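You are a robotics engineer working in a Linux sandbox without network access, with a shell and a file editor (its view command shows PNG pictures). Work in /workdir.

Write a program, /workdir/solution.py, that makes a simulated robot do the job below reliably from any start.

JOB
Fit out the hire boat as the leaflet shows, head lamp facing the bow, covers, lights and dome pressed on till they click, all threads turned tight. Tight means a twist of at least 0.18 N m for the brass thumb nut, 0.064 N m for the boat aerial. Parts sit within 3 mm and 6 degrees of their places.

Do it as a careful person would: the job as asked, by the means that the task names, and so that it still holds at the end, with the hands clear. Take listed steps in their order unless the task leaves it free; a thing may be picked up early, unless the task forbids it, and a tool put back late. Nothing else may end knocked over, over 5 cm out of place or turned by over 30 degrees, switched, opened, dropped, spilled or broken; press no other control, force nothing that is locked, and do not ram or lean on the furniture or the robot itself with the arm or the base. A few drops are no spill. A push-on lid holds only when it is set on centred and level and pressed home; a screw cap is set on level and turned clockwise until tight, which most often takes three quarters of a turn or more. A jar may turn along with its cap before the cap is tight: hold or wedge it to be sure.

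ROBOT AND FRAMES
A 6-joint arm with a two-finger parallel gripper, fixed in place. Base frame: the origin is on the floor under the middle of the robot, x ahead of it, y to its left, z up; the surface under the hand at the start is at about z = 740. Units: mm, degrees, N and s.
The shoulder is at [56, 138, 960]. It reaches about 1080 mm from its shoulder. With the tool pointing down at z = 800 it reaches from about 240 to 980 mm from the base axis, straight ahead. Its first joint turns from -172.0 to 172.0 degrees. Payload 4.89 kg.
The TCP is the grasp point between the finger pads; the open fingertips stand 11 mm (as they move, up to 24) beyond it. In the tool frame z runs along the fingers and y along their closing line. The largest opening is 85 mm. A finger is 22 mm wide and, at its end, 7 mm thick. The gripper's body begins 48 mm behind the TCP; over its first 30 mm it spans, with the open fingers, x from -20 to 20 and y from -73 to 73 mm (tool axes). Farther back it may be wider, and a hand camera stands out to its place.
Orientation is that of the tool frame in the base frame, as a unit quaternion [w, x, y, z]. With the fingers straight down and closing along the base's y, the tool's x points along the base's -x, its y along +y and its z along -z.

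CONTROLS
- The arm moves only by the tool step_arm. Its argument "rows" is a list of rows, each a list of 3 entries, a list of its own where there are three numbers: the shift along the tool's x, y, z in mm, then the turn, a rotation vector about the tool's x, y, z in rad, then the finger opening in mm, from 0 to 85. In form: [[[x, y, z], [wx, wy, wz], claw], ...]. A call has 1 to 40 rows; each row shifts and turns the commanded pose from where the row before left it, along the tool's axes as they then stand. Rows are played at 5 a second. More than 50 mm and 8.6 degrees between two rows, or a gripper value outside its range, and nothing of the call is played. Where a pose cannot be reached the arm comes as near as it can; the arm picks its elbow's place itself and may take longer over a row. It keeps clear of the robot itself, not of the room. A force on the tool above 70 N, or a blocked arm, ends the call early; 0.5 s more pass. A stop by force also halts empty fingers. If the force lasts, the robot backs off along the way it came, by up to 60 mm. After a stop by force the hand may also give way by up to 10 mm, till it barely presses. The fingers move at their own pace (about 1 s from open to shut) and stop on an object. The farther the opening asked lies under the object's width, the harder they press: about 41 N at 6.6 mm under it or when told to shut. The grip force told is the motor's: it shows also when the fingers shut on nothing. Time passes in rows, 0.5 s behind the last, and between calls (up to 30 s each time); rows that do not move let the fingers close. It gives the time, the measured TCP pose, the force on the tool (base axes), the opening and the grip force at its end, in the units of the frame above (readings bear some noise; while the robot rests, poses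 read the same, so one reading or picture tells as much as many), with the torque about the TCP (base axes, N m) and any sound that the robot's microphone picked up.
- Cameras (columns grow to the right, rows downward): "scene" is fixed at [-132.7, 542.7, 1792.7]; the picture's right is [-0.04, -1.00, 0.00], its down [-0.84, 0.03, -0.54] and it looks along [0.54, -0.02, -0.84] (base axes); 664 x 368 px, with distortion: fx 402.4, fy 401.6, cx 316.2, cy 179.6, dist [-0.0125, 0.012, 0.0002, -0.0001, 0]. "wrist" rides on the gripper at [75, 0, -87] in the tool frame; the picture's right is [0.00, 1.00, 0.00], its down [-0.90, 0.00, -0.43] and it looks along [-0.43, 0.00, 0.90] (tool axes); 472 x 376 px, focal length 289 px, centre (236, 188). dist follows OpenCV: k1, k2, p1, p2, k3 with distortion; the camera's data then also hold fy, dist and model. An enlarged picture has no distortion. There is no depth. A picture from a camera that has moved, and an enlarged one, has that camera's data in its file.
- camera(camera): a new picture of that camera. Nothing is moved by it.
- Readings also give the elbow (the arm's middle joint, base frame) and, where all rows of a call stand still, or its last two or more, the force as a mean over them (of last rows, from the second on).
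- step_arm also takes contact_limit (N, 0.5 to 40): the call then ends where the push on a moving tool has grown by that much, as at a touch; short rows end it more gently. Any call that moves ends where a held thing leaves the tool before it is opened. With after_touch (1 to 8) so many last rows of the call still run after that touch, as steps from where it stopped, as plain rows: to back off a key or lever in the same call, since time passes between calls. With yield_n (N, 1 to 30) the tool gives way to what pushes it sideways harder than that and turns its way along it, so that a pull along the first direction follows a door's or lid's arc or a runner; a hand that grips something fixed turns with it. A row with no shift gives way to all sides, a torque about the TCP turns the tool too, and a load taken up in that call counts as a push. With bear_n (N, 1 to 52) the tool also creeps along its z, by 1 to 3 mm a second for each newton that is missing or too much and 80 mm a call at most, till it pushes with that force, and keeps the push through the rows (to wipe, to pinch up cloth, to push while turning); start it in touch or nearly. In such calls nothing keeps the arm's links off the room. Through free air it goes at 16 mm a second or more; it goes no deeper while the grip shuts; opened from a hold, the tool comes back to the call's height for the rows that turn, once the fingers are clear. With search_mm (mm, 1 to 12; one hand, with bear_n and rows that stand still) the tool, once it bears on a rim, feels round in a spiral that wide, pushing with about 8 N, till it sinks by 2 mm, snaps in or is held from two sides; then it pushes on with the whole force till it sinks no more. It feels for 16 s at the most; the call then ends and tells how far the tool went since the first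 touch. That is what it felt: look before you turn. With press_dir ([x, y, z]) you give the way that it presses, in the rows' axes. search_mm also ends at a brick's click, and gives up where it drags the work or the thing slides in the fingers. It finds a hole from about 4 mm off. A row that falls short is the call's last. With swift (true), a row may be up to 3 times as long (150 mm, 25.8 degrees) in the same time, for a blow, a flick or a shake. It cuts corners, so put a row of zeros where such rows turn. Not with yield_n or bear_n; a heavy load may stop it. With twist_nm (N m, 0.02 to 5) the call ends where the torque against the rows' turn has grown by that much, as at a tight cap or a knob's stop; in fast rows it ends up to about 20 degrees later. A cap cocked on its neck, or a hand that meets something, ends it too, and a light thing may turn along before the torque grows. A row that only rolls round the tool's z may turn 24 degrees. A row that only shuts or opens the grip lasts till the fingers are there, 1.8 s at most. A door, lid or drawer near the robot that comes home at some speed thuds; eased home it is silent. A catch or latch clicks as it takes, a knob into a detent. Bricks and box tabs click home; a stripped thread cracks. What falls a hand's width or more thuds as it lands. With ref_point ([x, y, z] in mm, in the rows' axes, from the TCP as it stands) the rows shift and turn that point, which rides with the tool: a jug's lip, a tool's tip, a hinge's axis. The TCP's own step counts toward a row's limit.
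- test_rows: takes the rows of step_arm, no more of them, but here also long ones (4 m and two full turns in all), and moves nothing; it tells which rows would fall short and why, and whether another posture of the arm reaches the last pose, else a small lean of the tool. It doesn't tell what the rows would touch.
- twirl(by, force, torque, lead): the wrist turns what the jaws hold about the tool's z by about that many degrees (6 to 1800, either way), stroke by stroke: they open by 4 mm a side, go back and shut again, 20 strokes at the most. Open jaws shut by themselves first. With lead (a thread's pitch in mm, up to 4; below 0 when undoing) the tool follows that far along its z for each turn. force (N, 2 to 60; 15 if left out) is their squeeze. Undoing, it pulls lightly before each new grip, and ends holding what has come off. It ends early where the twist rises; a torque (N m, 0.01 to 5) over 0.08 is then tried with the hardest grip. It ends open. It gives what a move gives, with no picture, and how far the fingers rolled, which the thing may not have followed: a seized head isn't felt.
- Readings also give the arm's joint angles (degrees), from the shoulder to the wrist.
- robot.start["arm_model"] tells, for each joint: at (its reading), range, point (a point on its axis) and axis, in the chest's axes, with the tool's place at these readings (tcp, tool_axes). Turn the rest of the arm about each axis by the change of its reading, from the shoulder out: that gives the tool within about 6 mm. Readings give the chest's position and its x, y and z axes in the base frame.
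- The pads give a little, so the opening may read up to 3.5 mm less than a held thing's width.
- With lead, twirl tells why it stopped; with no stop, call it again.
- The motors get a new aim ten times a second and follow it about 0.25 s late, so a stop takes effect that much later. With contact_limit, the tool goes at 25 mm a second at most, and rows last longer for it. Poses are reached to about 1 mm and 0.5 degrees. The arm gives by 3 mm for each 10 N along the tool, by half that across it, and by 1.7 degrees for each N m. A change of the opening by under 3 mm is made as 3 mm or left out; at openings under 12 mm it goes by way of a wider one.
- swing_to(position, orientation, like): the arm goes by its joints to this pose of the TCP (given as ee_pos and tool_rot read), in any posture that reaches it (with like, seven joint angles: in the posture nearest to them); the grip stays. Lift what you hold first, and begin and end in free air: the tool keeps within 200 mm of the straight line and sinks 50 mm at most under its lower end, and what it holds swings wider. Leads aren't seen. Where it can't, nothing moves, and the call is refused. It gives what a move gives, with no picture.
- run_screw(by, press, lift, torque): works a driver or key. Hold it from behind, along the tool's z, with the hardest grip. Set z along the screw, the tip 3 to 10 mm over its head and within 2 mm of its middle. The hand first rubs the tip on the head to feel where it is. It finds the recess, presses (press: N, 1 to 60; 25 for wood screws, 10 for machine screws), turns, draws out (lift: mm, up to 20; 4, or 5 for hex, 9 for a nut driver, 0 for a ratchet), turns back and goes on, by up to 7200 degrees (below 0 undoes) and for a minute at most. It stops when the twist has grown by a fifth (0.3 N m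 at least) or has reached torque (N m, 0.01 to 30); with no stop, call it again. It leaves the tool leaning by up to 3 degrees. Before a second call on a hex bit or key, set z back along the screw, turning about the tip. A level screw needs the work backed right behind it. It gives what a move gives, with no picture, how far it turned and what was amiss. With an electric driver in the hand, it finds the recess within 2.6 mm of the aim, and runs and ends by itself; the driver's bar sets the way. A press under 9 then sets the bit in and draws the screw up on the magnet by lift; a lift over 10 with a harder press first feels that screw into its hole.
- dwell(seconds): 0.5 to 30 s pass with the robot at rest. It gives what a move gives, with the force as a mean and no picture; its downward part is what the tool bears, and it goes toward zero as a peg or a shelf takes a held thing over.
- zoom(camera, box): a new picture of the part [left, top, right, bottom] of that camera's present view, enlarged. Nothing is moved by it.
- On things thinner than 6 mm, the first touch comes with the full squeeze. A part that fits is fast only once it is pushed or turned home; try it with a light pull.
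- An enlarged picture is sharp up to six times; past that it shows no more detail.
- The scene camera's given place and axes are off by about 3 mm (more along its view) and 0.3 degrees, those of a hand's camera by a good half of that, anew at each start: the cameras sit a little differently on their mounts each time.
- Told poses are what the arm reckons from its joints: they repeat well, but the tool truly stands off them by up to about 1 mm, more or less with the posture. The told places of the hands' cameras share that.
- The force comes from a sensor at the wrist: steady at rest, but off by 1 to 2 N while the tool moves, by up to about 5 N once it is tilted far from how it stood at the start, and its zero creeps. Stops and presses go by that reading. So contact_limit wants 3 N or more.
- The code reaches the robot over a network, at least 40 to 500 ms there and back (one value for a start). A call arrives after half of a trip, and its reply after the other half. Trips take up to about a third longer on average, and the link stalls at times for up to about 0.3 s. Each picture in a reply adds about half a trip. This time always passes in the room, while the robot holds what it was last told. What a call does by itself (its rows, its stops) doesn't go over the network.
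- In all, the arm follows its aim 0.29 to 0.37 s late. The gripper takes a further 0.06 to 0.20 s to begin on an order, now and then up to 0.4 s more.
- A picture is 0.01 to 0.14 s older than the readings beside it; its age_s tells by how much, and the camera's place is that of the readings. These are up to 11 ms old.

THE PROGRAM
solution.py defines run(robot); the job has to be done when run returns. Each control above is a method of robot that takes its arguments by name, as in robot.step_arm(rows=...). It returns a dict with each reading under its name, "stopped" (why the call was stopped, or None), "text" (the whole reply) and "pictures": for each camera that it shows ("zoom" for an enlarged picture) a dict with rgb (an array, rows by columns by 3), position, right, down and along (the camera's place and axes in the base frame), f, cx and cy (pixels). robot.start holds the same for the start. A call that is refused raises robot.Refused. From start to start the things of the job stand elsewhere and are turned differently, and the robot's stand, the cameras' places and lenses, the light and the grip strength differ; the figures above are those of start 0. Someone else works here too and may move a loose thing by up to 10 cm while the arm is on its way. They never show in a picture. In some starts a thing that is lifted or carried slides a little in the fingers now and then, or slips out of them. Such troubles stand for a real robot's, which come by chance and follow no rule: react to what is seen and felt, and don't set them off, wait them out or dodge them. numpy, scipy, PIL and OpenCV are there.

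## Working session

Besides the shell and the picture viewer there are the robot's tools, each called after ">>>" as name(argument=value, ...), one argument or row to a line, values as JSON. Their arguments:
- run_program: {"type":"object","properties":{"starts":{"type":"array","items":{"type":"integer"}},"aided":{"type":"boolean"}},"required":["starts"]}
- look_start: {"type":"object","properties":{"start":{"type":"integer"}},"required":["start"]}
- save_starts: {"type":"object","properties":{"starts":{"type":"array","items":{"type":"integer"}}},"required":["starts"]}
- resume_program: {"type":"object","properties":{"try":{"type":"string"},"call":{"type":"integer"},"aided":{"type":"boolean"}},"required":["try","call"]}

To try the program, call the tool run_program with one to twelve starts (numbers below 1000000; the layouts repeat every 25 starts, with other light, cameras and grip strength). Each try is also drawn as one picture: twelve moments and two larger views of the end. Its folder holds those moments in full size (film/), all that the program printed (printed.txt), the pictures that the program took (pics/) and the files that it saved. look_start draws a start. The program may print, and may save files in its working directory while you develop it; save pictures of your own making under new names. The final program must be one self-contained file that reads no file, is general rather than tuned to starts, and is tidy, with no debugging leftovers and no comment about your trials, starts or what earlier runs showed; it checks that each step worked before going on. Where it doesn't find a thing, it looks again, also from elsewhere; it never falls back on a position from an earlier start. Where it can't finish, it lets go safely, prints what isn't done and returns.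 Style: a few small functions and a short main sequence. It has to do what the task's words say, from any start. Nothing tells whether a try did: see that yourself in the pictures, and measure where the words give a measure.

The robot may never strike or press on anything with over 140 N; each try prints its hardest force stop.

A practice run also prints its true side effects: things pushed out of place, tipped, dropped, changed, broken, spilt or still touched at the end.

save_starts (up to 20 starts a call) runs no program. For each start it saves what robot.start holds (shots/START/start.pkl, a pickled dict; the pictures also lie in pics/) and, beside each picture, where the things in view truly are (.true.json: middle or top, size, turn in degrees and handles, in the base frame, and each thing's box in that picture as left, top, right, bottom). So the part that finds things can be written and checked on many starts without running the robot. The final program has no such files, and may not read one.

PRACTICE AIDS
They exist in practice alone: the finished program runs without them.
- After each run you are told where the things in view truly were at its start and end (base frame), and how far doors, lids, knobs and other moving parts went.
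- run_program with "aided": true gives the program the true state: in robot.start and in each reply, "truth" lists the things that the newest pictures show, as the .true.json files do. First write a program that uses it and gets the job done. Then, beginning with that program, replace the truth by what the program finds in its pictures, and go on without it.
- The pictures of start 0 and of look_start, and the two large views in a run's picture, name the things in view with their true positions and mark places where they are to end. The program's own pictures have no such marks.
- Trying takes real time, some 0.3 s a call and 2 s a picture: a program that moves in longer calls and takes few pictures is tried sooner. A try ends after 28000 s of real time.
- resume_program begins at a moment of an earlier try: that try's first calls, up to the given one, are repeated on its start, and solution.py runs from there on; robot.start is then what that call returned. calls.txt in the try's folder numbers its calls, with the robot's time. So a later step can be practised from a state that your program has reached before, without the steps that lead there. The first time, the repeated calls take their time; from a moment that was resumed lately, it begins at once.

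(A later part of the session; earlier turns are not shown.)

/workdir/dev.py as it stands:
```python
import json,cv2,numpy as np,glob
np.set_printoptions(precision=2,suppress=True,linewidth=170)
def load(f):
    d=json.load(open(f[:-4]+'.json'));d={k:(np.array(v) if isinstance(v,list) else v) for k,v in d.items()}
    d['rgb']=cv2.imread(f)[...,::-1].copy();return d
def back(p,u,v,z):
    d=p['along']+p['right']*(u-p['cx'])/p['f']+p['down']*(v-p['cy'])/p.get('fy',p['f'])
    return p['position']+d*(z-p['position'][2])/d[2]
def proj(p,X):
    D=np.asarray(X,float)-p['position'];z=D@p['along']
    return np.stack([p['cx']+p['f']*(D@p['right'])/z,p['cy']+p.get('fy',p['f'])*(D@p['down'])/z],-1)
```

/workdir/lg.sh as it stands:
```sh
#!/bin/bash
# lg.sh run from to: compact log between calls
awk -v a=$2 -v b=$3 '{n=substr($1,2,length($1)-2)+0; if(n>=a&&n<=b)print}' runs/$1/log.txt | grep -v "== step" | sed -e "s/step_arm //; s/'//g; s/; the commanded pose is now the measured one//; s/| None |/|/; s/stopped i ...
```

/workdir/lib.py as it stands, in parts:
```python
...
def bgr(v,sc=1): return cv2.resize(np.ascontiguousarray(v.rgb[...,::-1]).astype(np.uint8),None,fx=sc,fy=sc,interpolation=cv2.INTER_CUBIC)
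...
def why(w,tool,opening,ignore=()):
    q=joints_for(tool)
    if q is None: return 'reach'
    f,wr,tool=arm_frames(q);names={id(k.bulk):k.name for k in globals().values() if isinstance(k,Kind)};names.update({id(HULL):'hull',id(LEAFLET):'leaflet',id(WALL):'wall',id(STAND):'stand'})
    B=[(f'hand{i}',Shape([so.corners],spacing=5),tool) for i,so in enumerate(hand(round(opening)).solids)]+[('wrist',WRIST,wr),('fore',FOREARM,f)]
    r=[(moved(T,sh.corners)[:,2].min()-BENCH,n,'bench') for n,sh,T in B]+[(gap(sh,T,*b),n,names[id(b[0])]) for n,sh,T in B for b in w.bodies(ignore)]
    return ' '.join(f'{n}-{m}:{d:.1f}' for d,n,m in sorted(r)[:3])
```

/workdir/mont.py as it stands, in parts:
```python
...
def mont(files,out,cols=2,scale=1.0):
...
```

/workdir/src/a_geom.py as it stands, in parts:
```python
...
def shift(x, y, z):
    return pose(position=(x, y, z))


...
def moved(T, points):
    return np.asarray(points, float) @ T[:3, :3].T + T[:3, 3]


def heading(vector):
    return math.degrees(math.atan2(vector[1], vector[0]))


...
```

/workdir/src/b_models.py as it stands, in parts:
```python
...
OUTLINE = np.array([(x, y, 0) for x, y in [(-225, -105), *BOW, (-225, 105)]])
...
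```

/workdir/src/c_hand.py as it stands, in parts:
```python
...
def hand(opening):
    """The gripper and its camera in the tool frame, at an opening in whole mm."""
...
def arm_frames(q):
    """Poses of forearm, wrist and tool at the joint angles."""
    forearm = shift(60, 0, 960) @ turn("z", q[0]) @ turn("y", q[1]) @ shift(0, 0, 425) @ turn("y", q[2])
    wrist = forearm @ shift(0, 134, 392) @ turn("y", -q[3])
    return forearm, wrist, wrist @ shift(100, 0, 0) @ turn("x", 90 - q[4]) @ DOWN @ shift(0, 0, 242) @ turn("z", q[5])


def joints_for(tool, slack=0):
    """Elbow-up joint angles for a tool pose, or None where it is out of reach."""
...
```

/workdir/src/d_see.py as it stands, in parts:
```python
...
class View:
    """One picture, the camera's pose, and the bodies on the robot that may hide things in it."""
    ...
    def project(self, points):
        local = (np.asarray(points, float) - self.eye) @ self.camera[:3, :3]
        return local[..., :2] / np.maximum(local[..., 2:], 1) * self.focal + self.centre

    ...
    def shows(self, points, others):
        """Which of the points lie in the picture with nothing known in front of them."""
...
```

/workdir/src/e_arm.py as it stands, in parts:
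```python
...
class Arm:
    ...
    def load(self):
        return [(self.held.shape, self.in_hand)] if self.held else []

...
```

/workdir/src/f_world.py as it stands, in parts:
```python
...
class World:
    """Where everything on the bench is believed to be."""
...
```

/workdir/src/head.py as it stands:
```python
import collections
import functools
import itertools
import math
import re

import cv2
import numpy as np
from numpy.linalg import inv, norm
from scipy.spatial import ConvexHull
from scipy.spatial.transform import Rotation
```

```bash
cd /workdir && python3 -c "
import json,glob
for s in range(12):
  for f in sorted(glob.glob(f'shots/{s}/pics/*.true.json')):
    d=json.load(open(f))
    for t in d['things']:
        if 'light' in t['name'] or 'dome' in t['name'] or 'lamp' in t['name']: print(s,f[-15:-10],t['name'],t['centre'],t['size'],t['yaw'],t['tilt'],t['foot_top_z'])
" | head -24; for s in 1 2 4 5; do echo "-- $s"; grep -n "bear_n: 10\|'bear_n': 10\|contact_limit': 5" runs/013_start$s/log.txt | awk -F'[][]' '{print}' | tail -14 | sed -e "s/step_arm //; s/'//g; s/  */ /g" | cut -c1-150; done
```

```text
0 scene red side light [949.0, 252.0, 751.0] [23.0, 23.0, 29.0] -23.0 90 [740.0, 763.0]
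0 wrist red side light [949.0, 252.0, 751.0] [23.0, 23.0, 29.0] -23.0 90 [740.0, 763.0]
1 scene red side light [767.0, 463.0, 751.0] [23.0, 23.0, 29.0] -57.0 90 [740.0, 763.0]
1 wrist red side light [767.0, 463.0, 751.0] [23.0, 23.0, 29.0] -57.0 90 [740.0, 763.0]
2 scene red side light [758.0, 61.0, 751.0] [23.0, 23.0, 29.0] -12.0 90 [740.0, 763.0]
2 wrist red side light [758.0, 61.0, 751.0] [23.0, 23.0, 29.0] -12.0 90 [740.0, 763.0]
3 scene red side light [519.0, 336.0, 751.0] [23.0, 23.0, 29.0] -12.0 90 [740.0, 763.0]
3 wrist red side light [519.0, 336.0, 751.0] [23.0, 23.0, 29.0] -12.0 90 [740.0, 763.0]
4 scene red side light [809.0, 46.0, 751.0] [23.0, 23.0, 29.0] 44.0 90 [740.0, 763.0]
4 wrist red side light [809.0, 46.0, 751.0] [23.0, 23.0, 29.0] 44.0 90 [740.0, 763.0]
5 scene red side light [924.0, -183.0, 751.0] [23.0, 23.0, 29.0] -76.0 90 [740.0, 763.0]
5 wrist red side light [924.0, -183.0, 751.0] [23.0, 23.0, 29.0] -76.0 90 [740.0, 763.0]
6 scene red side light [169.0, -768.0, 751.0] [23.0, 23.0, 29.0] -54.0 90 [740.0, 763.0]
6 wrist red side light [169.0, -768.0, 751.0] [23.0, 23.0, 29.0] -54.0 90 [740.0, 763.0]
7 scene red side light [779.0, -43.0, 751.0] [23.0, 23.0, 29.0] -42.0 90 [740.0, 763.0]
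7 wrist red side light [779.0, -43.0, 751.0] [23.0, 23.0, 29.0] -42.0 90 [740.0, 763.0]
8 scene red side light [758.0, 148.0, 751.0] [23.0, 23.0, 29.0] -159.0 90 [740.0, 763.0]
8 wrist red side light [758.0, 148.0, 751.0] [23.0, 23.0, 29.0] -159.0 90 [740.0, 763.0]
9 scene red side light [688.0, 185.0, 751.0] [23.0, 23.0, 29.0] -119.0 90 [740.0, 763.0]
9 wrist red side light [688.0, 185.0, 751.0] [23.0, 23.0, 29.0] -119.0 90 [740.0, 763.0]
10 scene red side light [901.0, 261.0, 751.0] [23.0, 23.0, 29.0] -41.0 90 [740.0, 763.0]
10 wrist red side light [901.0, 261.0, 751.0] [23.0, 23.0, 29.0] -41.0 90 [740.0, 763.0]
11 scene red side light [734.0, 31.0, 751.0] [23.0, 23.0, 29.0] -44.0 90 [740.0, 763.0]
11 wrist red side light [734.0, 31.0, 751.0] [23.0, 23.0, 29.0] -44.0 90 [740.0, 763.0]
-- 1
169:[647] {bear_n: 10, search_mm: 3.5} dz=7.5 F [0.8, 0.5, 1.3] M [0.0, -0.01, -0.02] w 22.8 | stopped in row 5: it sank and bears again, or is held f
171:[649] {contact_limit: 5} dz=7.9 F [0.6, 0.1, 1.9] M [0.0, 0.02, 0.0] w 22.8 | stopped in row 4: CONTACT | 
172:[650] {bear_n: 10, search_mm: 3.5} dz=7.5 F [-2.3, 1.5, 2.4] M [0.03, 0.15, -0.01] w 22.8 | stopped in row 5: it sank and bears again, or is held 
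174:[652] {contact_limit: 5} dz=7.6 F [0.5, 0.7, 1.4] M [-0.02, 0.08, -0.01] w 22.8 | stopped in row 4: CONTACT | 
178:[662] {contact_limit: 5} dz=13.8 F [0.4, 0.4, 1.5] M [-0.05, 0.03, -0.01] w 22.8 | stopped in row 4: CONTACT | 
179:[663] {bear_n: 10, search_mm: 3.5} dz=8.9 F [2.1, -1.7, 1.8] M [-0.11, -0.03, 0.0] w 22.8 | stopped in row 5: it sank and bears again, or is held 
181:[665] {contact_limit: 5} dz=9.1 F [0.9, 0.1, 2.0] M [-0.07, 0.05, -0.01] w 22.8 | stopped in row 4: CONTACT | 
182:[666] {bear_n: 10, search_mm: 3.5} dz=8.9 F [0.2, 0.1, 2.5] M [-0.06, 0.01, -0.01] w 22.8 | stopped in row 5: it sank and bears again, or is held 
184:[668] {contact_limit: 5} dz=9.0 F [0.5, -0.1, 1.3] M [-0.1, 0.0, -0.02] w 22.8 | stopped in row 3: CONTACT | 
188:[682] {contact_limit: 5} dz=14.3 F [0.0, 0.1, 1.9] M [-0.01, -0.02, -0.01] w 22.8 | stopped in row 4: CONTACT | 
189:[683] {bear_n: 10, search_mm: 3.5} dz=11.2 F [1.8, -1.6, 3.6] M [-0.02, -0.02, -0.02] w 22.8 | stopped in row 5: it sank and bears again, or is he
191:[685] {contact_limit: 5} dz=11.4 F [2.0, -2.6, 3.1] M [-0.07, 0.04, -0.02] w 22.8 | stopped in row 5: CONTACT | 
192:[686] {bear_n: 10, search_mm: 3.5} dz=10.9 F [0.2, -2.1, 3.3] M [-0.13, -0.03, -0.02] w 22.8 | stopped in row 5: it sank and bears again, or is he
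194:[688] {contact_limit: 5} dz=11.7 F [0.9, 0.7, 3.1] M [-0.18, -0.01, -0.01] w 22.8 | stopped in row 4: CONTACT | 
-- 2
135:[452] {contact_limit: 5} dz=22.6 F [0.6, 0.1, 0.3] M [0.09, 0.18, -0.02] w 2.9 | stopped in row 6: CONTACT | 
136:[453] {bear_n: 10, search_mm: 3.5} dz=-3.6 F [0.5, 0.1, 0.9] M [0.14, 0.0, -0.01] w 2.9 | stopped in row 5: it sank and bears again, or is held fr
138:[455] {contact_limit: 5} dz=-3.3 F [0.3, -0.2, 0.2] M [0.06, 0.04, 0.01] w 2.9 | None | 
154:[500] {contact_limit: 5} dz=0.2 F [0.1, -0.1, 0.5] M [0.02, 0.02, 0.01] w 42.0 | stopped in row 7: CONTACT | 
168:[548] {contact_limit: 5} dz=10.3 F [0.5, -0.6, -0.4] M [-0.01, 0.1, 0.0] w 22.9 | stopped in row 5: CONTACT | 
169:[549] {bear_n: 10, search_mm: 3.5} dz=6.3 F [-0.2, -0.8, 0.7] M [-0.01, 0.03, -0.01] w 22.9 | stopped in row 5: it sank and bears again, or is hel
171:[551] {contact_limit: 5} dz=6.3 F [0.5, 0.0, 0.3] M [-0.03, 0.05, 0.01] w 22.9 | stopped in row 3: CONTACT | 
172:[552] {bear_n: 10, search_mm: 3.5} dz=5.9 F [0.2, 1.4, 0.4] M [0.01, 0.09, 0.0] w 22.9 | stopped in row 5: it sank and bears again, or is held fro
174:[554] {contact_limit: 5} dz=5.9 F [0.7, 0.8, 0.2] M [-0.04, 0.06, 0.0] w 22.9 | stopped in row 4: CONTACT | 
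176:[564] {contact_limit: 5} dz=11.6 F [0.9, 0.6, -0.2] M [-0.1, 0.15, 0.0] w 22.9 | stopped in row 4: CONTACT | 
177:[565] {bear_n: 10, search_mm: 3.5} dz=6.7 F [-3.3, -5.1, 0.7] M [-0.16, 0.13, 0.01] w 22.9 | stopped in row 5: it sank and bears again, or is held
179:[567] {contact_limit: 5} dz=6.8 F [-2.5, -3.0, 0.5] M [-0.13, 0.07, 0.01] w 22.9 | stopped in row 3: CONTACT | 
180:[568] {bear_n: 10, search_mm: 3.5} dz=6.6 F [4.3, -9.5, 8.1] M [-0.35, -0.1, 0.02] w 22.9 | None | the tool went since the first touch: [-7.4, -4.
182:[570] {contact_limit: 5} dz=6.8 F [1.6, -4.4, 0.5] M [-0.17, 0.06, 0.02] w 22.9 | stopped in row 3: CONTACT | 
-- 4
239:[757] {bear_n: 10, search_mm: 3.5} dz=6.7 F [-1.8, -2.3, 1.4] M [-0.03, 0.08, 0.0] w 22.9 | stopped in row 5: it sank and bears again, or is held 
241:[759] {contact_limit: 5} dz=6.7 F [0.4, -0.2, 0.6] M [0.03, 0.03, 0.01] w 22.9 | stopped in row 3: CONTACT | 
242:[760] {bear_n: 10, search_mm: 3.5} dz=6.8 F [1.3, -1.1, 0.7] M [-0.04, 0.05, 0.0] w 22.9 | stopped in row 5: it sank and bears again, or is held f
244:[762] {contact_limit: 5} dz=6.8 F [1.5, -0.3, 0.6] M [-0.05, 0.05, 0.0] w 22.9 | stopped in row 3: CONTACT | 
249:[776] {contact_limit: 5} dz=13.4 F [0.4, -1.1, 0.3] M [0.13, 0.06, 0.02] w 22.9 | stopped in row 4: CONTACT | 
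250:[777] {bear_n: 10, search_mm: 3.5} dz=8.7 F [0.9, -0.4, 0.5] M [0.04, -0.02, -0.01] w 22.9 | stopped in row 5: it sank and bears again, or is held
252:[779] {contact_limit: 5} dz=8.7 F [0.7, -0.4, 0.9] M [0.02, -0.02, 0.0] w 22.9 | stopped in row 3: CONTACT | 
253:[780] {bear_n: 10, search_mm: 3.5} dz=8.7 F [-0.7, -0.5, 1.1] M [0.1, 0.04, 0.01] w 22.9 | stopped in row 5: it sank and bears again, or is held f
255:[782] {contact_limit: 5} dz=8.7 F [0.1, -1.0, 1.0] M [0.13, 0.0, 0.02] w 22.9 | stopped in row 3: CONTACT | 
265:[812] {contact_limit: 5} dz=11.2 F [0.6, -0.8, 1.4] M [0.1, -0.03, 0.0] w 22.9 | stopped in row 5: CONTACT | 
266:[813] {bear_n: 10, search_mm: 3.5} dz=5.3 F [-1.0, -0.5, 2.1] M [0.05, -0.18, 0.01] w 22.9 | stopped in row 5: it sank and bears again, or is held
268:[815] {contact_limit: 5} dz=5.6 F [-0.4, -0.7, 1.2] M [0.08, -0.1, -0.01] w 22.9 | stopped in row 3: CONTACT | 
269:[816] {bear_n: 10, search_mm: 3.5} dz=5.1 F [-0.9, -1.6, 1.3] M [0.06, -0.13, -0.01] w 22.9 | stopped in row 5: it sank and bears again, or is hel
271:[818] {contact_limit: 5} dz=5.2 F [-0.4, -0.9, 1.0] M [0.05, -0.09, 0.01] w 22.9 | stopped in row 4: CONTACT | 
-- 5
210:[734] {bear_n: 10, search_mm: 3.5} dz=7.3 F [0.2, -1.2, 1.6] M [0.19, -0.01, 0.0] w 22.4 | stopped in row 5: it sank and bears again, or is held f
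212:[736] {contact_limit: 5} dz=7.3 F [-0.3, -1.1, 0.9] M [0.18, -0.05, 0.02] w 22.4 | stopped in row 3: CONTACT | 
213:[737] {bear_n: 10, search_mm: 3.5} dz=6.7 F [0.9, -2.1, 1.0] M [0.23, -0.02, 0.0] w 22.4 | stopped in row 5: it sank and bears again, or is held f
215:[739] {contact_limit: 5} dz=6.8 F [0.7, -2.4, 0.9] M [0.23, 0.01, 0.0] w 22.4 | stopped in row 3: CONTACT | 
222:[769] {contact_limit: 5} dz=11.1 F [-2.5, -1.4, 0.6] M [0.18, 0.16, 0.02] w 22.4 | stopped in row 4: CONTACT | 
223:[770] {bear_n: 10, search_mm: 3.5} dz=5.9 F [3.6, -7.5, 0.4] M [0.0, -0.12, 0.0] w 22.4 | stopped in row 5: it sank and bears again, or is held fr
225:[772] {contact_limit: 5} dz=6.0 F [3.1, -3.6, 0.6] M [0.1, -0.09, 0.0] w 22.4 | stopped in row 3: CONTACT | 
226:[773] {bear_n: 10, search_mm: 3.5} dz=6.0 F [0.1, -6.6, 0.9] M [0.08, 0.02, 0.02] w 22.4 | stopped in row 5: it sank and bears again, or is held f
228:[775] {contact_limit: 5} dz=6.0 F [-0.4, -4.7, 1.0] M [0.13, 0.04, 0.02] w 22.4 | stopped in row 3: CONTACT | 
230:[785] {contact_limit: 5} dz=11.4 F [-0.1, -1.2, 1.4] M [0.19, 0.07, 0.0] w 22.4 | stopped in row 4: CONTACT | 
231:[786] {bear_n: 10, search_mm: 3.5} dz=5.8 F [-2.7, -6.5, 1.0] M [0.08, 0.12, 0.01] w 22.4 | stopped in row 5: it sank and bears again, or is held 
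233:[788] {contact_limit: 5} dz=5.8 F [-0.2, -4.0, 0.6] M [0.11, 0.07, 0.01] w 22.4 | stopped in row 3: CONTACT | 
234:[789] {bear_n: 10, search_mm: 3.5} dz=5.3 F [-4.8, 4.1, 8.1] M [0.34, 0.19, 0.01] w 22.4 | None | the tool went since the first touch: [-4.6, -2.8
236:[791] {contact_limit: 5} dz=5.4 F [-3.2, 0.4, 1.9] M [0.23, 0.15, 0.0] w 22.4 | stopped in row 3: CONTACT | 
```

View /workdir/runs/013_start1/film.png

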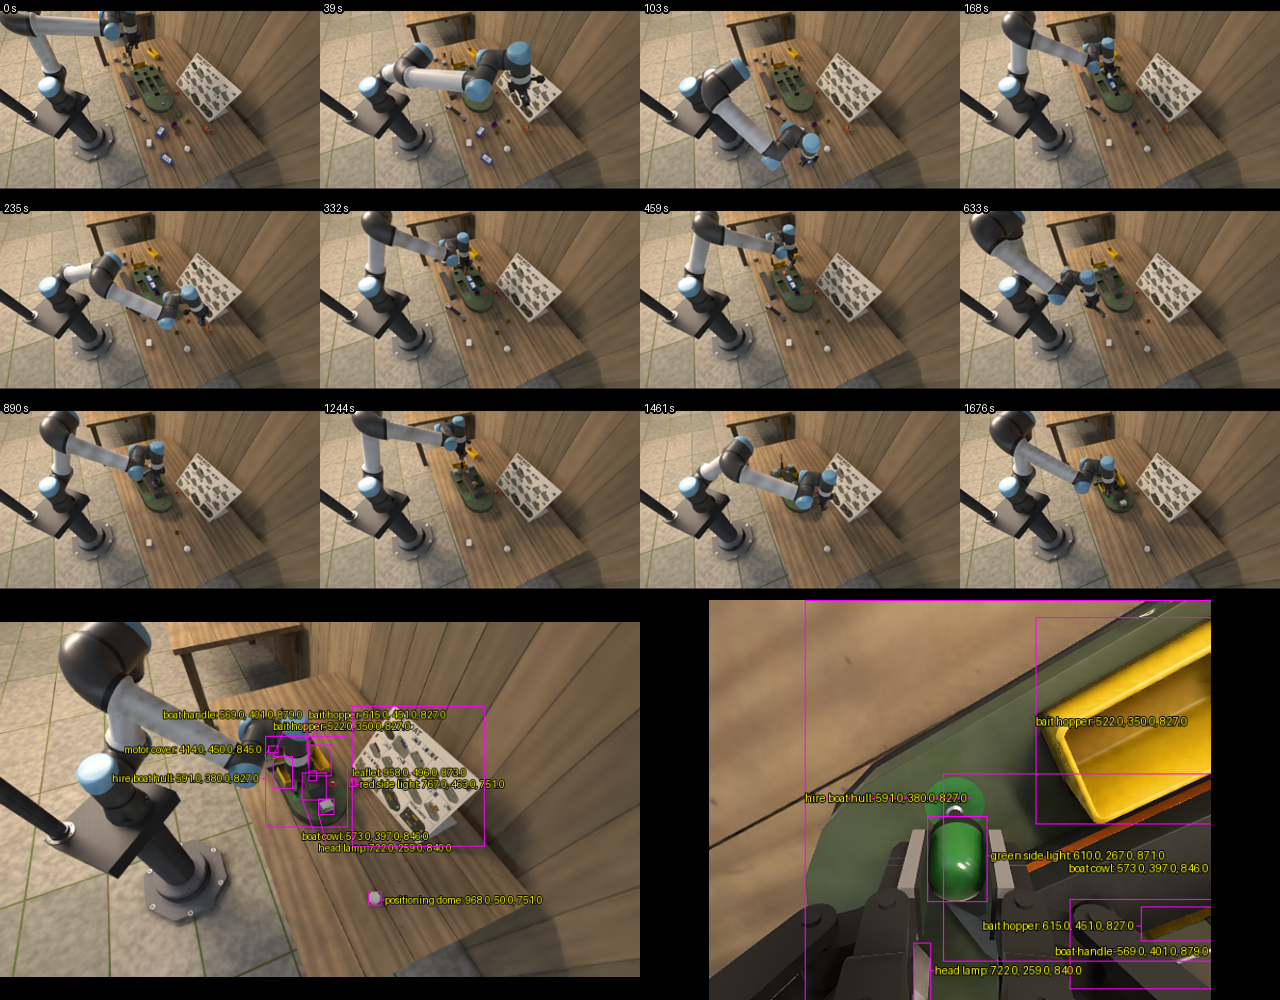

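```bash
cd /workdir && ls runs/013_start1/ov | tail -32 | tr '\n' ' '; cat mont.py; cat meas.py | head -40; ls runs/00[3456]_start0 runs/002_start1
```

```text
0560_hull.png 0563_hand.png 0564_hull.png 0567_hand.png 0568_hull.png 0579_seat.png 0583_see.png 0590_hand.png 0593_hand.png 0602_see.png 0609_hand.png 0612_hand.png 0621_see.png 0628_hand.png 0631_hand.png 0632_hull.png 0635_hand.png 0636_hull.png 0639_hand.png 0640_hull.png 0643_hand.png 0644_hull.png 0655_hand.png 0656_hull.png 0659_hand.png 0660_hull.png 0671_hand.png 0672_hull.png 0675_hand.png 0676_hull.png 0679_hand.png 0680_hull.png import sys,cv2,numpy as np
def mont(files,out,cols=2,scale=1.0):
    ims=[cv2.imread(f) if isinstance(f,str) else f for f in files]
    ims=[cv2.resize(i,None,fx=scale,fy=scale,interpolation=cv2.INTER_CUBIC if scale>1 else cv2.INTER_AREA) for i in ims]
    h=max(i.shape[0] for i in ims);w=max(i.shape[1] for i in ims)
    rows=(len(ims)+cols-1)//cols
    M=np.zeros((rows*h,cols*w,3),np.uint8)
    for k,i in enumerate(ims):
        M[k//cols*h:k//cols*h+i.shape[0],k%cols*w:k%cols*w+i.shape[1]]=i
        if isinstance(files[k],str): cv2.putText(M,files[k].split('/')[-1][:-4],(k%cols*w+2,k//cols*h+12),0,0.4,(0,255,255),1)
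    cv2.imwrite(out,M)
if __name__=='__main__':
    mont(sys.argv[4:],sys.argv[1],int(sys.argv[2]),float(sys.argv[3]))
# offline measuring of model dimensions
import os;os.environ["OMP_NUM_THREADS"]=os.environ["OPENBLAS_NUM_THREADS"]="1"
exec(open('/workdir/src/head.py').read()+open('/workdir/src/a_geom.py').read())
from dev import load
from scipy.spatial import cKDTree
np.set_printoptions(precision=2,suppress=True,linewidth=170)
def campose(p): 
    return pose(Rotation.from_matrix(np.array([p['right'],p['down'],p['along']]).T).as_matrix(),p['position'])
def pr(p,C,X):
    Y=moved(inv(C),X);return Y[:,:2]/Y[:,2:]*p['f']+[p['cx']-.5*HALF,p['cy']-.5*HALF]
HALF=1
def samples(p,C,S,T):
    eye=moved(inv(T),C[:3,3]);P,D=S.edges_seen(eye)
    u=pr(p,C,moved(T,P));t=pr(p,C,moved(T,P+.1*D))-u;t/=norm(t,axis=1)[:,None]+1e-12
    return u,np.c_[-t[:,1],t[:,0]]
def found(p,u,n,R):
    if 'g' not in p: p['g']=cv2.GaussianBlur(np.sqrt(p['rgb'].astype(np.float32)+8)*16,(0,0),.7)
    h,w=p['g'].shape[:2];ok=(u[:,0]>R)&(u[:,0]<w-R)&(u[:,1]>R)&(u[:,1]<h-R);u,n=u[ok],n[ok]
    if not len(u): return u,np.zeros(0)
    s=np.arange(-R-1,R+1.01,.25);q=(u[:,None]+n[:,None]*s[None,:,None]).astype(np.float32)
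    pf=cv2.remap(p['g'],q[...,0],q[...,1],cv2.INTER_CUBIC)
    g=norm(pf[:,4:]-pf[:,:-4],axis=2);s=s[2:-2]
    pk=(g[:,1:-1]>=g[:,2:])&(g[:,1:-1]>=g[:,:-2]);g=g[:,1:-1]*pk;s=s[1:-1]
    k=(g*np.exp(-.5*(s/R*1.3)**2)).argmax(1);st=g[np.arange(len(k)),k];ok=st>3
    return (u+n*s[k][:,None])[ok],np.minimum(st[ok]/12,1)
def fit(pics,build,x0,free,Rs=(10,6,4,3,2,2),verbose=True):
    "build(x)->(Shape,T,E); E: camera correction"
    x=dict(x0)
    for R in Rs:
        S,T,E=build(x)
        obs=[found(p,*samples(p,campose(p)@E,S,T),R) for p in pics]
        def res(x,idx=None):
            S,T,E=build(x);out=[]
            for p,(q,w) in zip(pics,obs):
                if not len(q): continue
                u,n=samples(p,campose(p)@E,S,T);i=cKDTree(u).query(q)[1]
                out.append(np.c_[(q-u[i]),n[i]])
            return np.vstack(out)
        a=res(x);n0=a[:,2:];r=(a[:,:2]*n0).sum(1);w0=np.concatenate([w for q,w in obs])
        J=[]
runs/002_start1:
pics

runs/003_start0:
calls.txt
film
film.png
pics
printed.txt
solution.py

runs/004_start0:
calls.txt
film
film.png
pics
printed.txt
solution.py

runs/005_start0:
calls.txt
film
film.png
pics
printed.txt
solution.py

runs/006_start0:
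calls.txt
film
film.png
pics
printed.txt
solution.py
```

```bash
cd /workdir && O=runs/013_start1/ov; python3 mont.py tmp/m.png 3 1 $O/0583_see.png $O/0590_hand.png $O/0621_see.png $O/0628_hand.png $O/0643_hand.png $O/0644_hull.png
```

```text
(no output)
```

View /workdir/tmp/m.png

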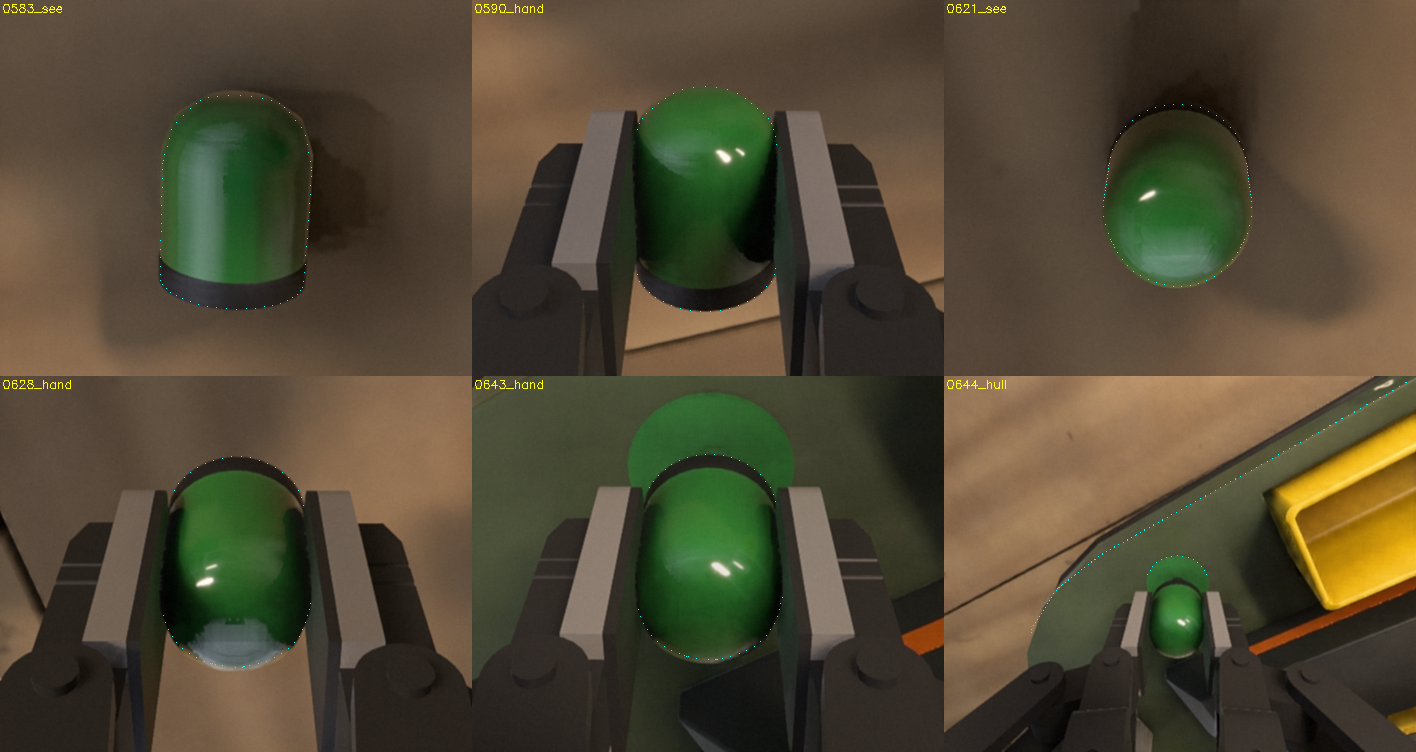

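```bash
cd /workdir && for s in 1 2 3 4 5 6; do echo "--- $s"; grep -n -B2 "slipped out" runs/013_start$s/log.txt | sed -e "s/step_arm //; s/'//g; s/  */ /g; s/ M \[[^]]*\]//" | cut -c1-200; done; cat runs/013_start4/printed.txt | head -30; head -5 runs/013_start4/calls.txt | cut -c1-200
```

```text
--- 1
--- 2
106-[390] gauge* [-0.2 0.3 -0.3 0. 0. 0. ] sup 0.89 w 7.7
107-[391] {} F [0.2, -0.1, -0.3] w 0.0 | stopped in row 5: the held thing left the tool; the commanded pose is now the measured one | heard: thud
108:[391] !! mount it slipped out of the fingers w [7.7, 7.7, 0.0]
--- 3
4-[35] confirm [ 0. 0.3 0. 0. 0. -0.5] like 0.80
5-[40] {} F [-0.7, -0.7, 0.2] w 0.0 | stopped in row 6: the held thing left the tool; the commanded pose is now the measured one | 
6:[40] !! pick it slipped out of the fingers w [56.5, 36.0, 0.0]
--
10-[54] gauge* [-0.1 -0.1 -0.4 -0. -0. 0. ] sup 0.98 w 36.0
11-[55] {} F [-0.7, -0.8, 0.5] w 0.0 | stopped in row 4: the held thing left the tool; the commanded pose is now the measured one | heard: thud
12:[55] !! mount it slipped out of the fingers w [36.0, 36.0, 0.0]
--
255-[602] lamp [np.float32(0.89), np.float32(0.08)] lens dir 1.0
256-[603] {} F [0.4, -0.9, 0.8] w 0.0 | stopped in row 4: the held thing left the tool; the commanded pose is now the measured one | hardest press of base, trunk or arm so far: 52 N
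257:[603] !! park it slipped out of the fingers w [43.9, 43.9, 0.0]
--- 4
29-[151] confirm [-0.5 -0.6 0. 0. 0. 0. ] like 0.68
30-[156] {} F [0.7, 0.0, -0.6] w 0.0 | stopped in row 6: the held thing left the tool; the commanded pose is now the measured one | 
31:[156] !! pick it slipped out of the fingers w [47.5, 27.5, 0.0]
--
134-[492] confirm [-1.5 0.2 0. 0. 0. 0.7] like 0.80
135-[497] {} F [0.0, -0.2, -0.2] w 0.0 | stopped in row 7: the held thing left the tool; the commanded pose is now the measured one | 
136:[497] !! pick it slipped out of the fingers w [23.1, 2.9, 0.0]
--- 5
--- 6
59-[242] gauge* [-1.1 0.3 0.6 0. 2. -0. ] sup 0.83 w 45.7
60-[243] {} F [0.2, 0.0, -0.3] w 0.0 | stopped in row 5: the held thing left the tool; the commanded pose is now the measured one | heard: thud
61:[243] !! mount it slipped out of the fingers w [45.7, 45.7, 0.0]
--
177-[736] gauge* [-0.1 0.2 1.5 0. 0. 0. ] sup 0.94 w 22.3
178-[737] {} F [1.2, -0.8, 2.2] w 0.0 | stopped in row 7: the held thing left the tool; the commanded pose is now the measured one | 
179:[737] !! park it slipped out of the fingers w [22.3, 22.3, 0.0]
drive motor: it slipped out of the fingers
drive motor: it lies otherwise than planned for
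drive motor: it lies otherwise than planned for
drive motor: it lies otherwise than planned for
drive motor: it lies otherwise than planned for
drive motor: it lies otherwise than planned for
drive motor: it lies otherwise than planned for
['stopped', 'text', 'clock', 'ee_pos', 'tool_rot', 'contact_force', 'mean force', 'torque', 'gripper_width', 'gripper_force', 'joint angles', 'elbow', 'chest position', 'chest axes', 'fingers rolled', 'strokes', 'truth', 'pictures']
hopper: it slipped out of the fingers
green light: it doesn't go in
green light: it doesn't go in
green light: the hull isn't where it was seen
green light: the hull isn't where it was seen
green light: the hull isn't where it was seen
green light: the hull isn't where it was seen
green light: the hull isn't where it was seen
green light: the hull isn't where it was seen
EXC
1 0.1 s camera
2 1.3 s dwell
3 1.4 s camera
4 1.6 s camera
5 11.7 s step_arm
```

```bash
cd /workdir && for s in 1 2 3 4 5 6; do grep -m1 -B6 "hardest press" runs/013_start$s/log.txt | sed -e "s/step_arm //; s/'//g; s/  */ /g; s/ M \[[^]]*\]//" | cut -c1-230; done; echo; ./lg.sh 013_start3 30 130 | head -40
```

```text
[492] twirl {by: 1080, force: 20, torque: 0.096, lead: 0.8} dz=1.8 F [0.3, -0.4, 1.1] w 13.3 | the twist at the wrist rose to the torque asked for | fingers rolled: 18.0 / strokes: 2
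[497] seated [-0.6 0. 2.5] like 0.59 0.66
[497] == step 13 begins after call 497
[497] hopper at [575.3 844.5 740. ] mount tilt 15 cost 8 skew 0 clock 1164.1 real 2031
[501] confirm [1.7 0.1 0. 0. 0. 0.1] like 0.73
[503] {contact_limit: 5} F [-0.7, -0.9, 0.4] w 23.0 | None | the forearm leant on something, up to 26 N
[504] {} F [0.0, -1.4, 0.4] w 23.0 | None | the forearm leant on something, up to 51 N / hardest press of base, trunk or arm so far: 51 N

[31] survey missing []
[31] power pack at [845.4 204.6 740. ] mount tilt 0 cost 3 skew 0 clock 46.3 real 142
[35] confirm [ 0. 0.3 0. 0. 0. -0.5] like 0.80
[40] {} F [-0.7, -0.7, 0.2] w 0.0 | row 6: the held thing left the tool | 
[40] !! pick it slipped out of the fingers w [56.5, 36.0, 0.0]
[43] searched 3 calls; missing []
[43] power pack at [843.4 213.8 740. ] mount tilt 0 cost 3 skew 0 clock 94.4 real 186
[47] confirm [-0.3 0.2 0. 0. 0. -0.4] like 0.87
[54] gauge* [-0.1 -0.1 -0.4 -0. -0. 0. ] sup 0.98 w 36.0
[55] {} F [-0.7, -0.8, 0.5] w 0.0 | row 4: the held thing left the tool | heard: thud
[55] !! mount it slipped out of the fingers w [36.0, 36.0, 0.0]
[58] searched 3 calls; missing []
[58] power pack at [1119.5 145. 740. ] haul tilt 45 cost 19.0 skew 0 clock 112.9 real 210
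[62] confirm [ 0.4 -0.8 0. 0. 0. -0. ] like 0.86
[69] gauge* [ 0.4 -0. -0.1 -0. -0. 0. ] sup 0.89 w 69.8
[74] {cl: 3} F [1.0, -2.2, 0.8] w 69.8 | row 9: CONTACT | 
[77] power pack at [880.4 145.3 740. ] mount tilt 0 cost 3 skew 0 clock 146.6 real 249
[81] !! confirm it isnt where it was seen w [78.5, 56.5, 56.5]
[84] searched 3 calls; missing []
[84] power pack at [879.2 144.4 740. ] mount tilt 0 cost 3 skew 0 clock 156.5 real 259
[88] confirm [-0.1 0.1 0. 0. 0. 0. ] like 0.86
[95] gauge* [-0.1 -0.1 0.2 -0. -0. 0. ] sup 0.97 w 36.0
[105] {cl: 5} dz=0.5 F [-0.4, -0.3, -1.5] w 36.0 | row 11: CONTACT | 
[110] seated [-0. -0.1 0.1] like 0.93 0.93
[110] power pack at [778.6 247.4 758. ] haul tilt 90 cost 6.0 skew 0 clock 189.1 real 305
[114] confirm [ 0.1 0. 45.4 0. -179.4 -0. ] like 0.87
[114] !! pick it lies otherwise than planned for w [44.3, 85.3, 85.3]
[114] power pack at [817.8 224.5 758. ] haul tilt 105 cost 19.5 skew 15 clock 195.0 real 315
[118] confirm [ -0.1 0. 45.9 -0. 179.9 0. ] like 0.89
[118] !! pick it lies otherwise than planned for w [85.3, 85.3, 85.3]
[118] power pack at [778. 247.4 758. ] haul tilt 90 cost 6.0 skew 0 clock 201.2 real 324
[122] confirm [ 0. 0. 45.9 0. -179.9 -0. ] like 0.86
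[122] !! pick it lies otherwise than planned for w [85.3, 85.3, 85.3]
[122] power pack at [817.8 224.6 758. ] haul tilt 105 cost 19.5 skew 15 clock 206.4 real 333
[126] confirm [ -0. 0. 45.6 0. 179.9 0. ] like 0.89
[126] !! pick it lies otherwise than planned for w [85.3, 85.3, 85.3]
[126] power pack at [778.2 247.2 758. ] haul tilt 90 cost 6.0 skew 0 clock 212.7 real 342
[130] confirm [ 0.1 0. 45.8 -0. -179.9 -0. ] like 0.85
[130] !! pick it lies otherwise than planned for w [85.3, 85.3, 85.3]
[130] power pack at [818. 224.5 758. ] haul tilt 105 cost 19.5 skew 15 clock 218.0 real 351
```

```bash
cd /workdir && ./lg.sh 013_start4 150 215 | head -24; echo; ./lg.sh 013_start2 385 440 | head -24; echo; ./lg.sh 013_start6 240 330 | head -24;  echo; ./lg.sh 013_start6 735 772 | head -14; ls runs/013_start6/pics | tail -3
```

```text
[151] confirm [-0.5 -0.6 0. 0. 0. 0. ] like 0.68
[156] {} F [0.7, 0.0, -0.6] w 0.0 | row 6: the held thing left the tool | 
[156] !! pick it slipped out of the fingers w [47.5, 27.5, 0.0]
[159] searched 3 calls; missing []
[159] drive motor at [142.4 541.6 740. ] mount tilt 0 cost 0 skew 0 clock 237.4 real 377
[163] confirm [-0.4 -1.1 0. 0. 0. 0. ] like 0.68
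[170] gauge* [-0.6 -0.3 1.4 0. -0. -0. ] sup 0.87 w 27.5
[180] {cl: 5} dz=0.4 F [0.3, 0.2, 1.1] w 27.5 | row 11: CONTACT | 
[185] seated [-0.7 -0.7 2.1] like 0.52 0.56
[185] drive motor at [391.1 466.2 753.9] haul tilt 105 cost 9.0 skew 0 clock 278.7 real 431
[189] confirm [-1.5 0. -1.3 0. 2.8 0. ] like 0.61
[196] gauge* [-0.6 0.5 1.4 0. 2. 0. ] sup 0.76 w 27.9
[201] {cl: 3} F [2.0, -1.2, -0.6] w 27.9 | row 9: CONTACT | 
[204] drive motor at [223.1 508.4 753.9] right tilt 60 cost 9 skew 0 clock 313.1 real 471
[208] confirm [ -4.2 0. 44.2 0. 178.3 0. ] like 0.64
[208] !! pick it lies otherwise than planned for w [36.7, 48.8, 48.8]
[208] drive motor at [259. 534.4 753.9] right tilt 60 cost 13 skew 0 clock 318.4 real 477
[212] confirm [ 0.9 0. 46. -0. -178.9 -0. ] like 0.51
[212] !! pick it lies otherwise than planned for w [48.8, 48.8, 48.8]
[212] drive motor at [224.3 504.4 753.9] right tilt 60 cost 9 skew 0 clock 324.4 real 483

[390] gauge* [-0.2 0.3 -0.3 0. 0. 0. ] sup 0.89 w 7.7
[391] {} F [0.2, -0.1, -0.3] w 0.0 | row 5: the held thing left the tool | heard: thud
[391] !! mount it slipped out of the fingers w [7.7, 7.7, 0.0]
[397] searched 6 calls; missing []
[397] !! plan there is no way to take it w [0.0, 0.0, 0.0]
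[397] !! plan there is no way to take it w [0.0, 0.0, 0.0]
[397] !! plan there is no way to take it w [0.0, 0.0, 0.0]
[397] !! plan there is no way to take it w [0.0, 0.0, 0.0]
[397] !! plan there is no way to take it w [0.0, 0.0, 0.0]
[397] !! plan there is no way to take it w [0.0, 0.0, 0.0]
[397] !! plan there is no way to take it w [0.0, 0.0, 0.0]
[397] !! plan there is no way to take it w [0.0, 0.0, 0.0]
[397] !! plan there is no way to take it w [0.0, 0.0, 0.0]
[397] GAVE UP too many tries
[397] hopper at [472.1 806.8 740. ] mount tilt 0 cost 0 skew 0 clock 926.3 real 1940
[401] confirm [ 0.3 -0.3 0. 0. 0. 0.8] like 0.91
[408] gauge* [-0. 0.3 -0.5 3.1 -1.2 0. ] sup 0.87 w 2.9
[411] gauge [ 0.5 -0. 0.8 -0.4 1.1 0. ] sup 0.88 w 2.9
[418] {cl: 5} dz=0.7 F [0.4, -0.5, -0.1] w 2.9 | row 12: CONTACT | 
[423] seated [-0.1 -0.1 1.2] like 0.67 0.83
[423] hopper at [342.7 720.5 740. ] mount tilt 0 cost 0 skew 0 clock 988.7 real 2011
[427] confirm [-0.1 -0.8 0. 0. 0. 0.4] like 0.91
[434] gauge* [ 0.4 0.3 -0.3 3. -0. 0. ] sup 0.77 w 2.9
[437] gauge [ 0.8 0.2 2.9 -2.3 1.6 -0. ] sup 0.88 w 2.9

[242] gauge* [-1.1 0.3 0.6 0. 2. -0. ] sup 0.83 w 45.7
[243] {} F [0.2, 0.0, -0.3] w 0.0 | row 5: the held thing left the tool | heard: thud
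[243] !! mount it slipped out of the fingers w [45.7, 45.7, 0.0]
[273] searched 30 calls; missing []
[273] motor cover at [1016.1 -74.9 763. ] right tilt 60 cost 0 skew 0 clock 561.2 real 857
[276] !! confirm something has been moved w [0.0, 65.9, 65.9]
[289] {} F [0.0, 0.6, 0.4] w 65.9 | out of reach, approached as far as the arm can: row 1 (row 1: the arm would meet the robots body; short by 7.0 mm and 1.0 degrees)
[292] {} F [0.2, 0.2, 0.5] w 65.9 | out of reach, approached as far as the arm can: row 1 (row 1: the arm would meet the robots body; short by 28.0 mm and 8.0 degrees)
[318] searched 42 calls; missing [motor cover]
[318] !! plan it cant be found w [65.9, 65.9, 65.9]

[736] gauge* [-0.1 0.2 1.5 0. 0. 0. ] sup 0.94 w 22.3
[737] {} F [1.2, -0.8, 2.2] w 0.0 | row 7: the held thing left the tool | 
[737] !! park it slipped out of the fingers w [22.3, 22.3, 0.0]
[740] searched 3 calls; missing []
[740] green light at [ 47.6 -789.6 751.4] right tilt 60 cost 13 skew 0 clock 2033.0 real 3195
[741] {} F [1.0, -0.8, 1.5] w 43.2 | out of reach, approached as far as the arm can: row 10 (row 10: the arm would meet the robots body; short by 3.0 mm and 1.0 degrees)
[744] confirm [ 0. -0.4 -0.4 1.8 0. -0. ] like 0.72
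[744] !! pick it lies otherwise than planned for w [0.0, 43.2, 43.2]
[744] green light at [ 48.2 -789.6 751.4] right tilt 60 cost 13 skew 0 clock 2038.9 real 3203
[745] {} F [1.3, -0.6, 1.8] w 43.2 | out of reach, approached as far as the arm can: row 1 (row 1: the arm would meet the robots body; short by 10.0 mm and 5.0 degrees)
[748] confirm [ 0. 0. 0.1 0.2 -0. -0. ] like 0.73
[748] !! pick it lies otherwise than planned for w [43.2, 43.2, 43.2]
[748] green light at [ 48.2 -789.6 751.4] right tilt 60 cost 13 skew 0 clock 2043.5 real 3208
[749] {} F [1.1, -0.9, 1.7] w 43.2 | out of reach, approached as far as the arm can: row 1 (row 1: the arm would meet the robots body; short by 10.0 mm and 5.0 degrees)
994_zoom.png
995_wrist.json
995_wrist.png
```

```bash
cd /workdir && cat >> lib.py <<'E'
def ck(run,i):
    w=World();corr,op,w.hull,w.card,w.area,w.ground,P=pickle.load(open(f'/workdir/runs/{run}/ck/{i}.pkl','rb'))[:7]
    for t,p in zip(w.things,P): t.pose,t.seat,t.last_seen=p
    return w,corr
def dat(run,n):
    d=pickle.load(open(glob.glob(f'/workdir/runs/{run}/dat/{n:04d}_*.pkl')[0],'rb'));return (View(d[0],d[1]),*d[2:])
E
cat > t3.py <<'E'
from lib import *
w,c=ck('013_start3',13)
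v,name,T=dat('013_start3',501)
tool=v.tool@shift(0,0,100)
print(joints_for(tool),w.hull[:3,3],heading(w.hull[:,0]),tool[:3,3])
for d in (100,50,20,0): print(d,why(w,tool@shift(0,0,-d),23))
f,wr,t=arm_frames(joints_for(tool))
print(f[:3,3],moved(f,(0,0,392)),wr[:3,3]); print('aerial',moved(w.hull,(-207,0,155)),'card',w.card[:3,3],heading(w.card[:,0]))
print(moved(inv(f),moved(w.hull,(-207,0,155))))
E
python3 t3.py; ls runs/013_start3/film; sed -n 500,506p runs/013_start3/calls.txt; ./lg.sh 013_start3 500 530 | head
```

```text
[ 51.6   73.59  26.62 112.31  81.22 -35.1 ] [629.42 433.56 825.32] -44.032160757709285 [510.82 843.95 797.77]
100 fore-aerial:25.0 fore-cowl:25.0 fore-dome:25.0
50 hand1-hopper:22.9 hand0-hopper:22.9 fore-aerial:25.0
20 hand1-hopper:7.3 hand0-hopper:10.4 fore-aerial:19.0
0 fore-aerial:3.9 hand1-hopper:7.0 hand0-hopper:10.5
[ 313.24  319.49 1080.08] [ 552.9   621.82 1010.64] [ 447.89  705.06 1010.64]
aerial [480.64 577.42 980.38] card [1036.16  318.86  740.  ] -41.24216410970049
[ 43.9   29.04 318.93]
00_0s.png
01_81s.png
02_137s.png
03_195s.png
04_302s.png
05_476s.png
06_816s.png
07_1197s.png
08_1486s.png
09_1736s.png
10_2145s.png
11_2561s.png
500 1168.5 s camera
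501 1168.7 s zoom
502 1170.3 s step_arm
503 1173.1 s step_arm
504 1174.1 s step_arm
505 1175.9 s step_arm
506 1177.9 s step_arm
[501] confirm [1.7 0.1 0. 0. 0. 0.1] like 0.73
[503] {cl: 5} F [-0.7, -0.9, 0.4] w 23.0 | the forearm leant on something, up to 26 N
[504] {} F [0.0, -1.4, 0.4] w 23.0 | the forearm leant on something, up to 51 N / hardest press of base, trunk or arm so far: 51 N
[505] {} F [-1.6, -0.8, 3.5] w 3.2 | the forearm leant on something, up to 52 N / hardest press of base, trunk or arm so far: 52 N
[506] {} F [0.0, -0.4, -0.6] w 2.9 | the forearm leant on something, up to 50 N / hardest press of base, trunk or arm so far: 52 N
[507] dwell {seconds: 0.5} F [-0.1, -0.4, -0.4] w 2.9 | hardest press of base, trunk or arm so far: 52 N
[508] gauge* [ 2.4 1.2 4.3 -4.8 -0.9 0. ] sup 0.79 w 2.9
[509] {} F [-0.4, -0.4, 0.4] w 2.9 | hardest press of base, trunk or arm so far: 52 N
[510] dwell {seconds: 0.5} F [-0.2, -0.9, 0.9] w 2.9 | hardest press of base, trunk or arm so far: 52 N
[512] hull [-0.7 0.3 -0.3 0. -0. 0. ] sup 0.98
```

```bash
cd /workdir && cat > t3.py <<'E'
from lib import *
ims=[]
for run,n in (('013_start1',None),('013_start5',None)):
    fs=sorted(glob.glob(f'runs/{run}/dat/*_hull.pkl'))
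    best=[]
    for f in fs:
        d=pickle.load(open(f,'rb'));v=View(d[0],d[1],[(hand(30),np.eye(4))]);H=d[2]
        P=moved(H,OUTLINE[1:-1]);best.append((v.shows(P,()).sum(),f,v,H))
    _,f,v,H=max(best,key=lambda b:b[0]);print(f,_)
    k=3;X,Y=np.meshgrid(np.arange(60,260,1/k),np.arange(125,-125,-1/k))
    u=v.project(moved(H,np.c_[X.ravel(),Y.ravel(),0*X.ravel()])).reshape(*X.shape,2).astype(np.float32)
    im=cv2.remap(bgr(v),u[...,0],u[...,1],cv2.INTER_CUBIC)
    for p in OUTLINE: cv2.circle(im,(int((p[0]-60)*k),int((125-p[1])*k)),2,(0,255,255),-1)
    for x in range(60,260,20): cv2.putText(im,str(x),((x-60)*k,12),0,.4,(255,255,255));cv2.line(im,((x-60)*k,0),((x-60)*k,20),(255,255,255))
    for y in range(-120,121,20): cv2.putText(im,str(y),(0,(125-y)*k),0,.4,(255,255,255));cv2.line(im,(0,(125-y)*k),(20,(125-y)*k),(255,255,255))
    ims.append(im)
mont(ims,'tmp/m.png',2)
E
python3 t3.py
```

```text
runs/013_start1/dat/0387_hull.pkl 10
runs/013_start5/dat/0378_hull.pkl 9
```

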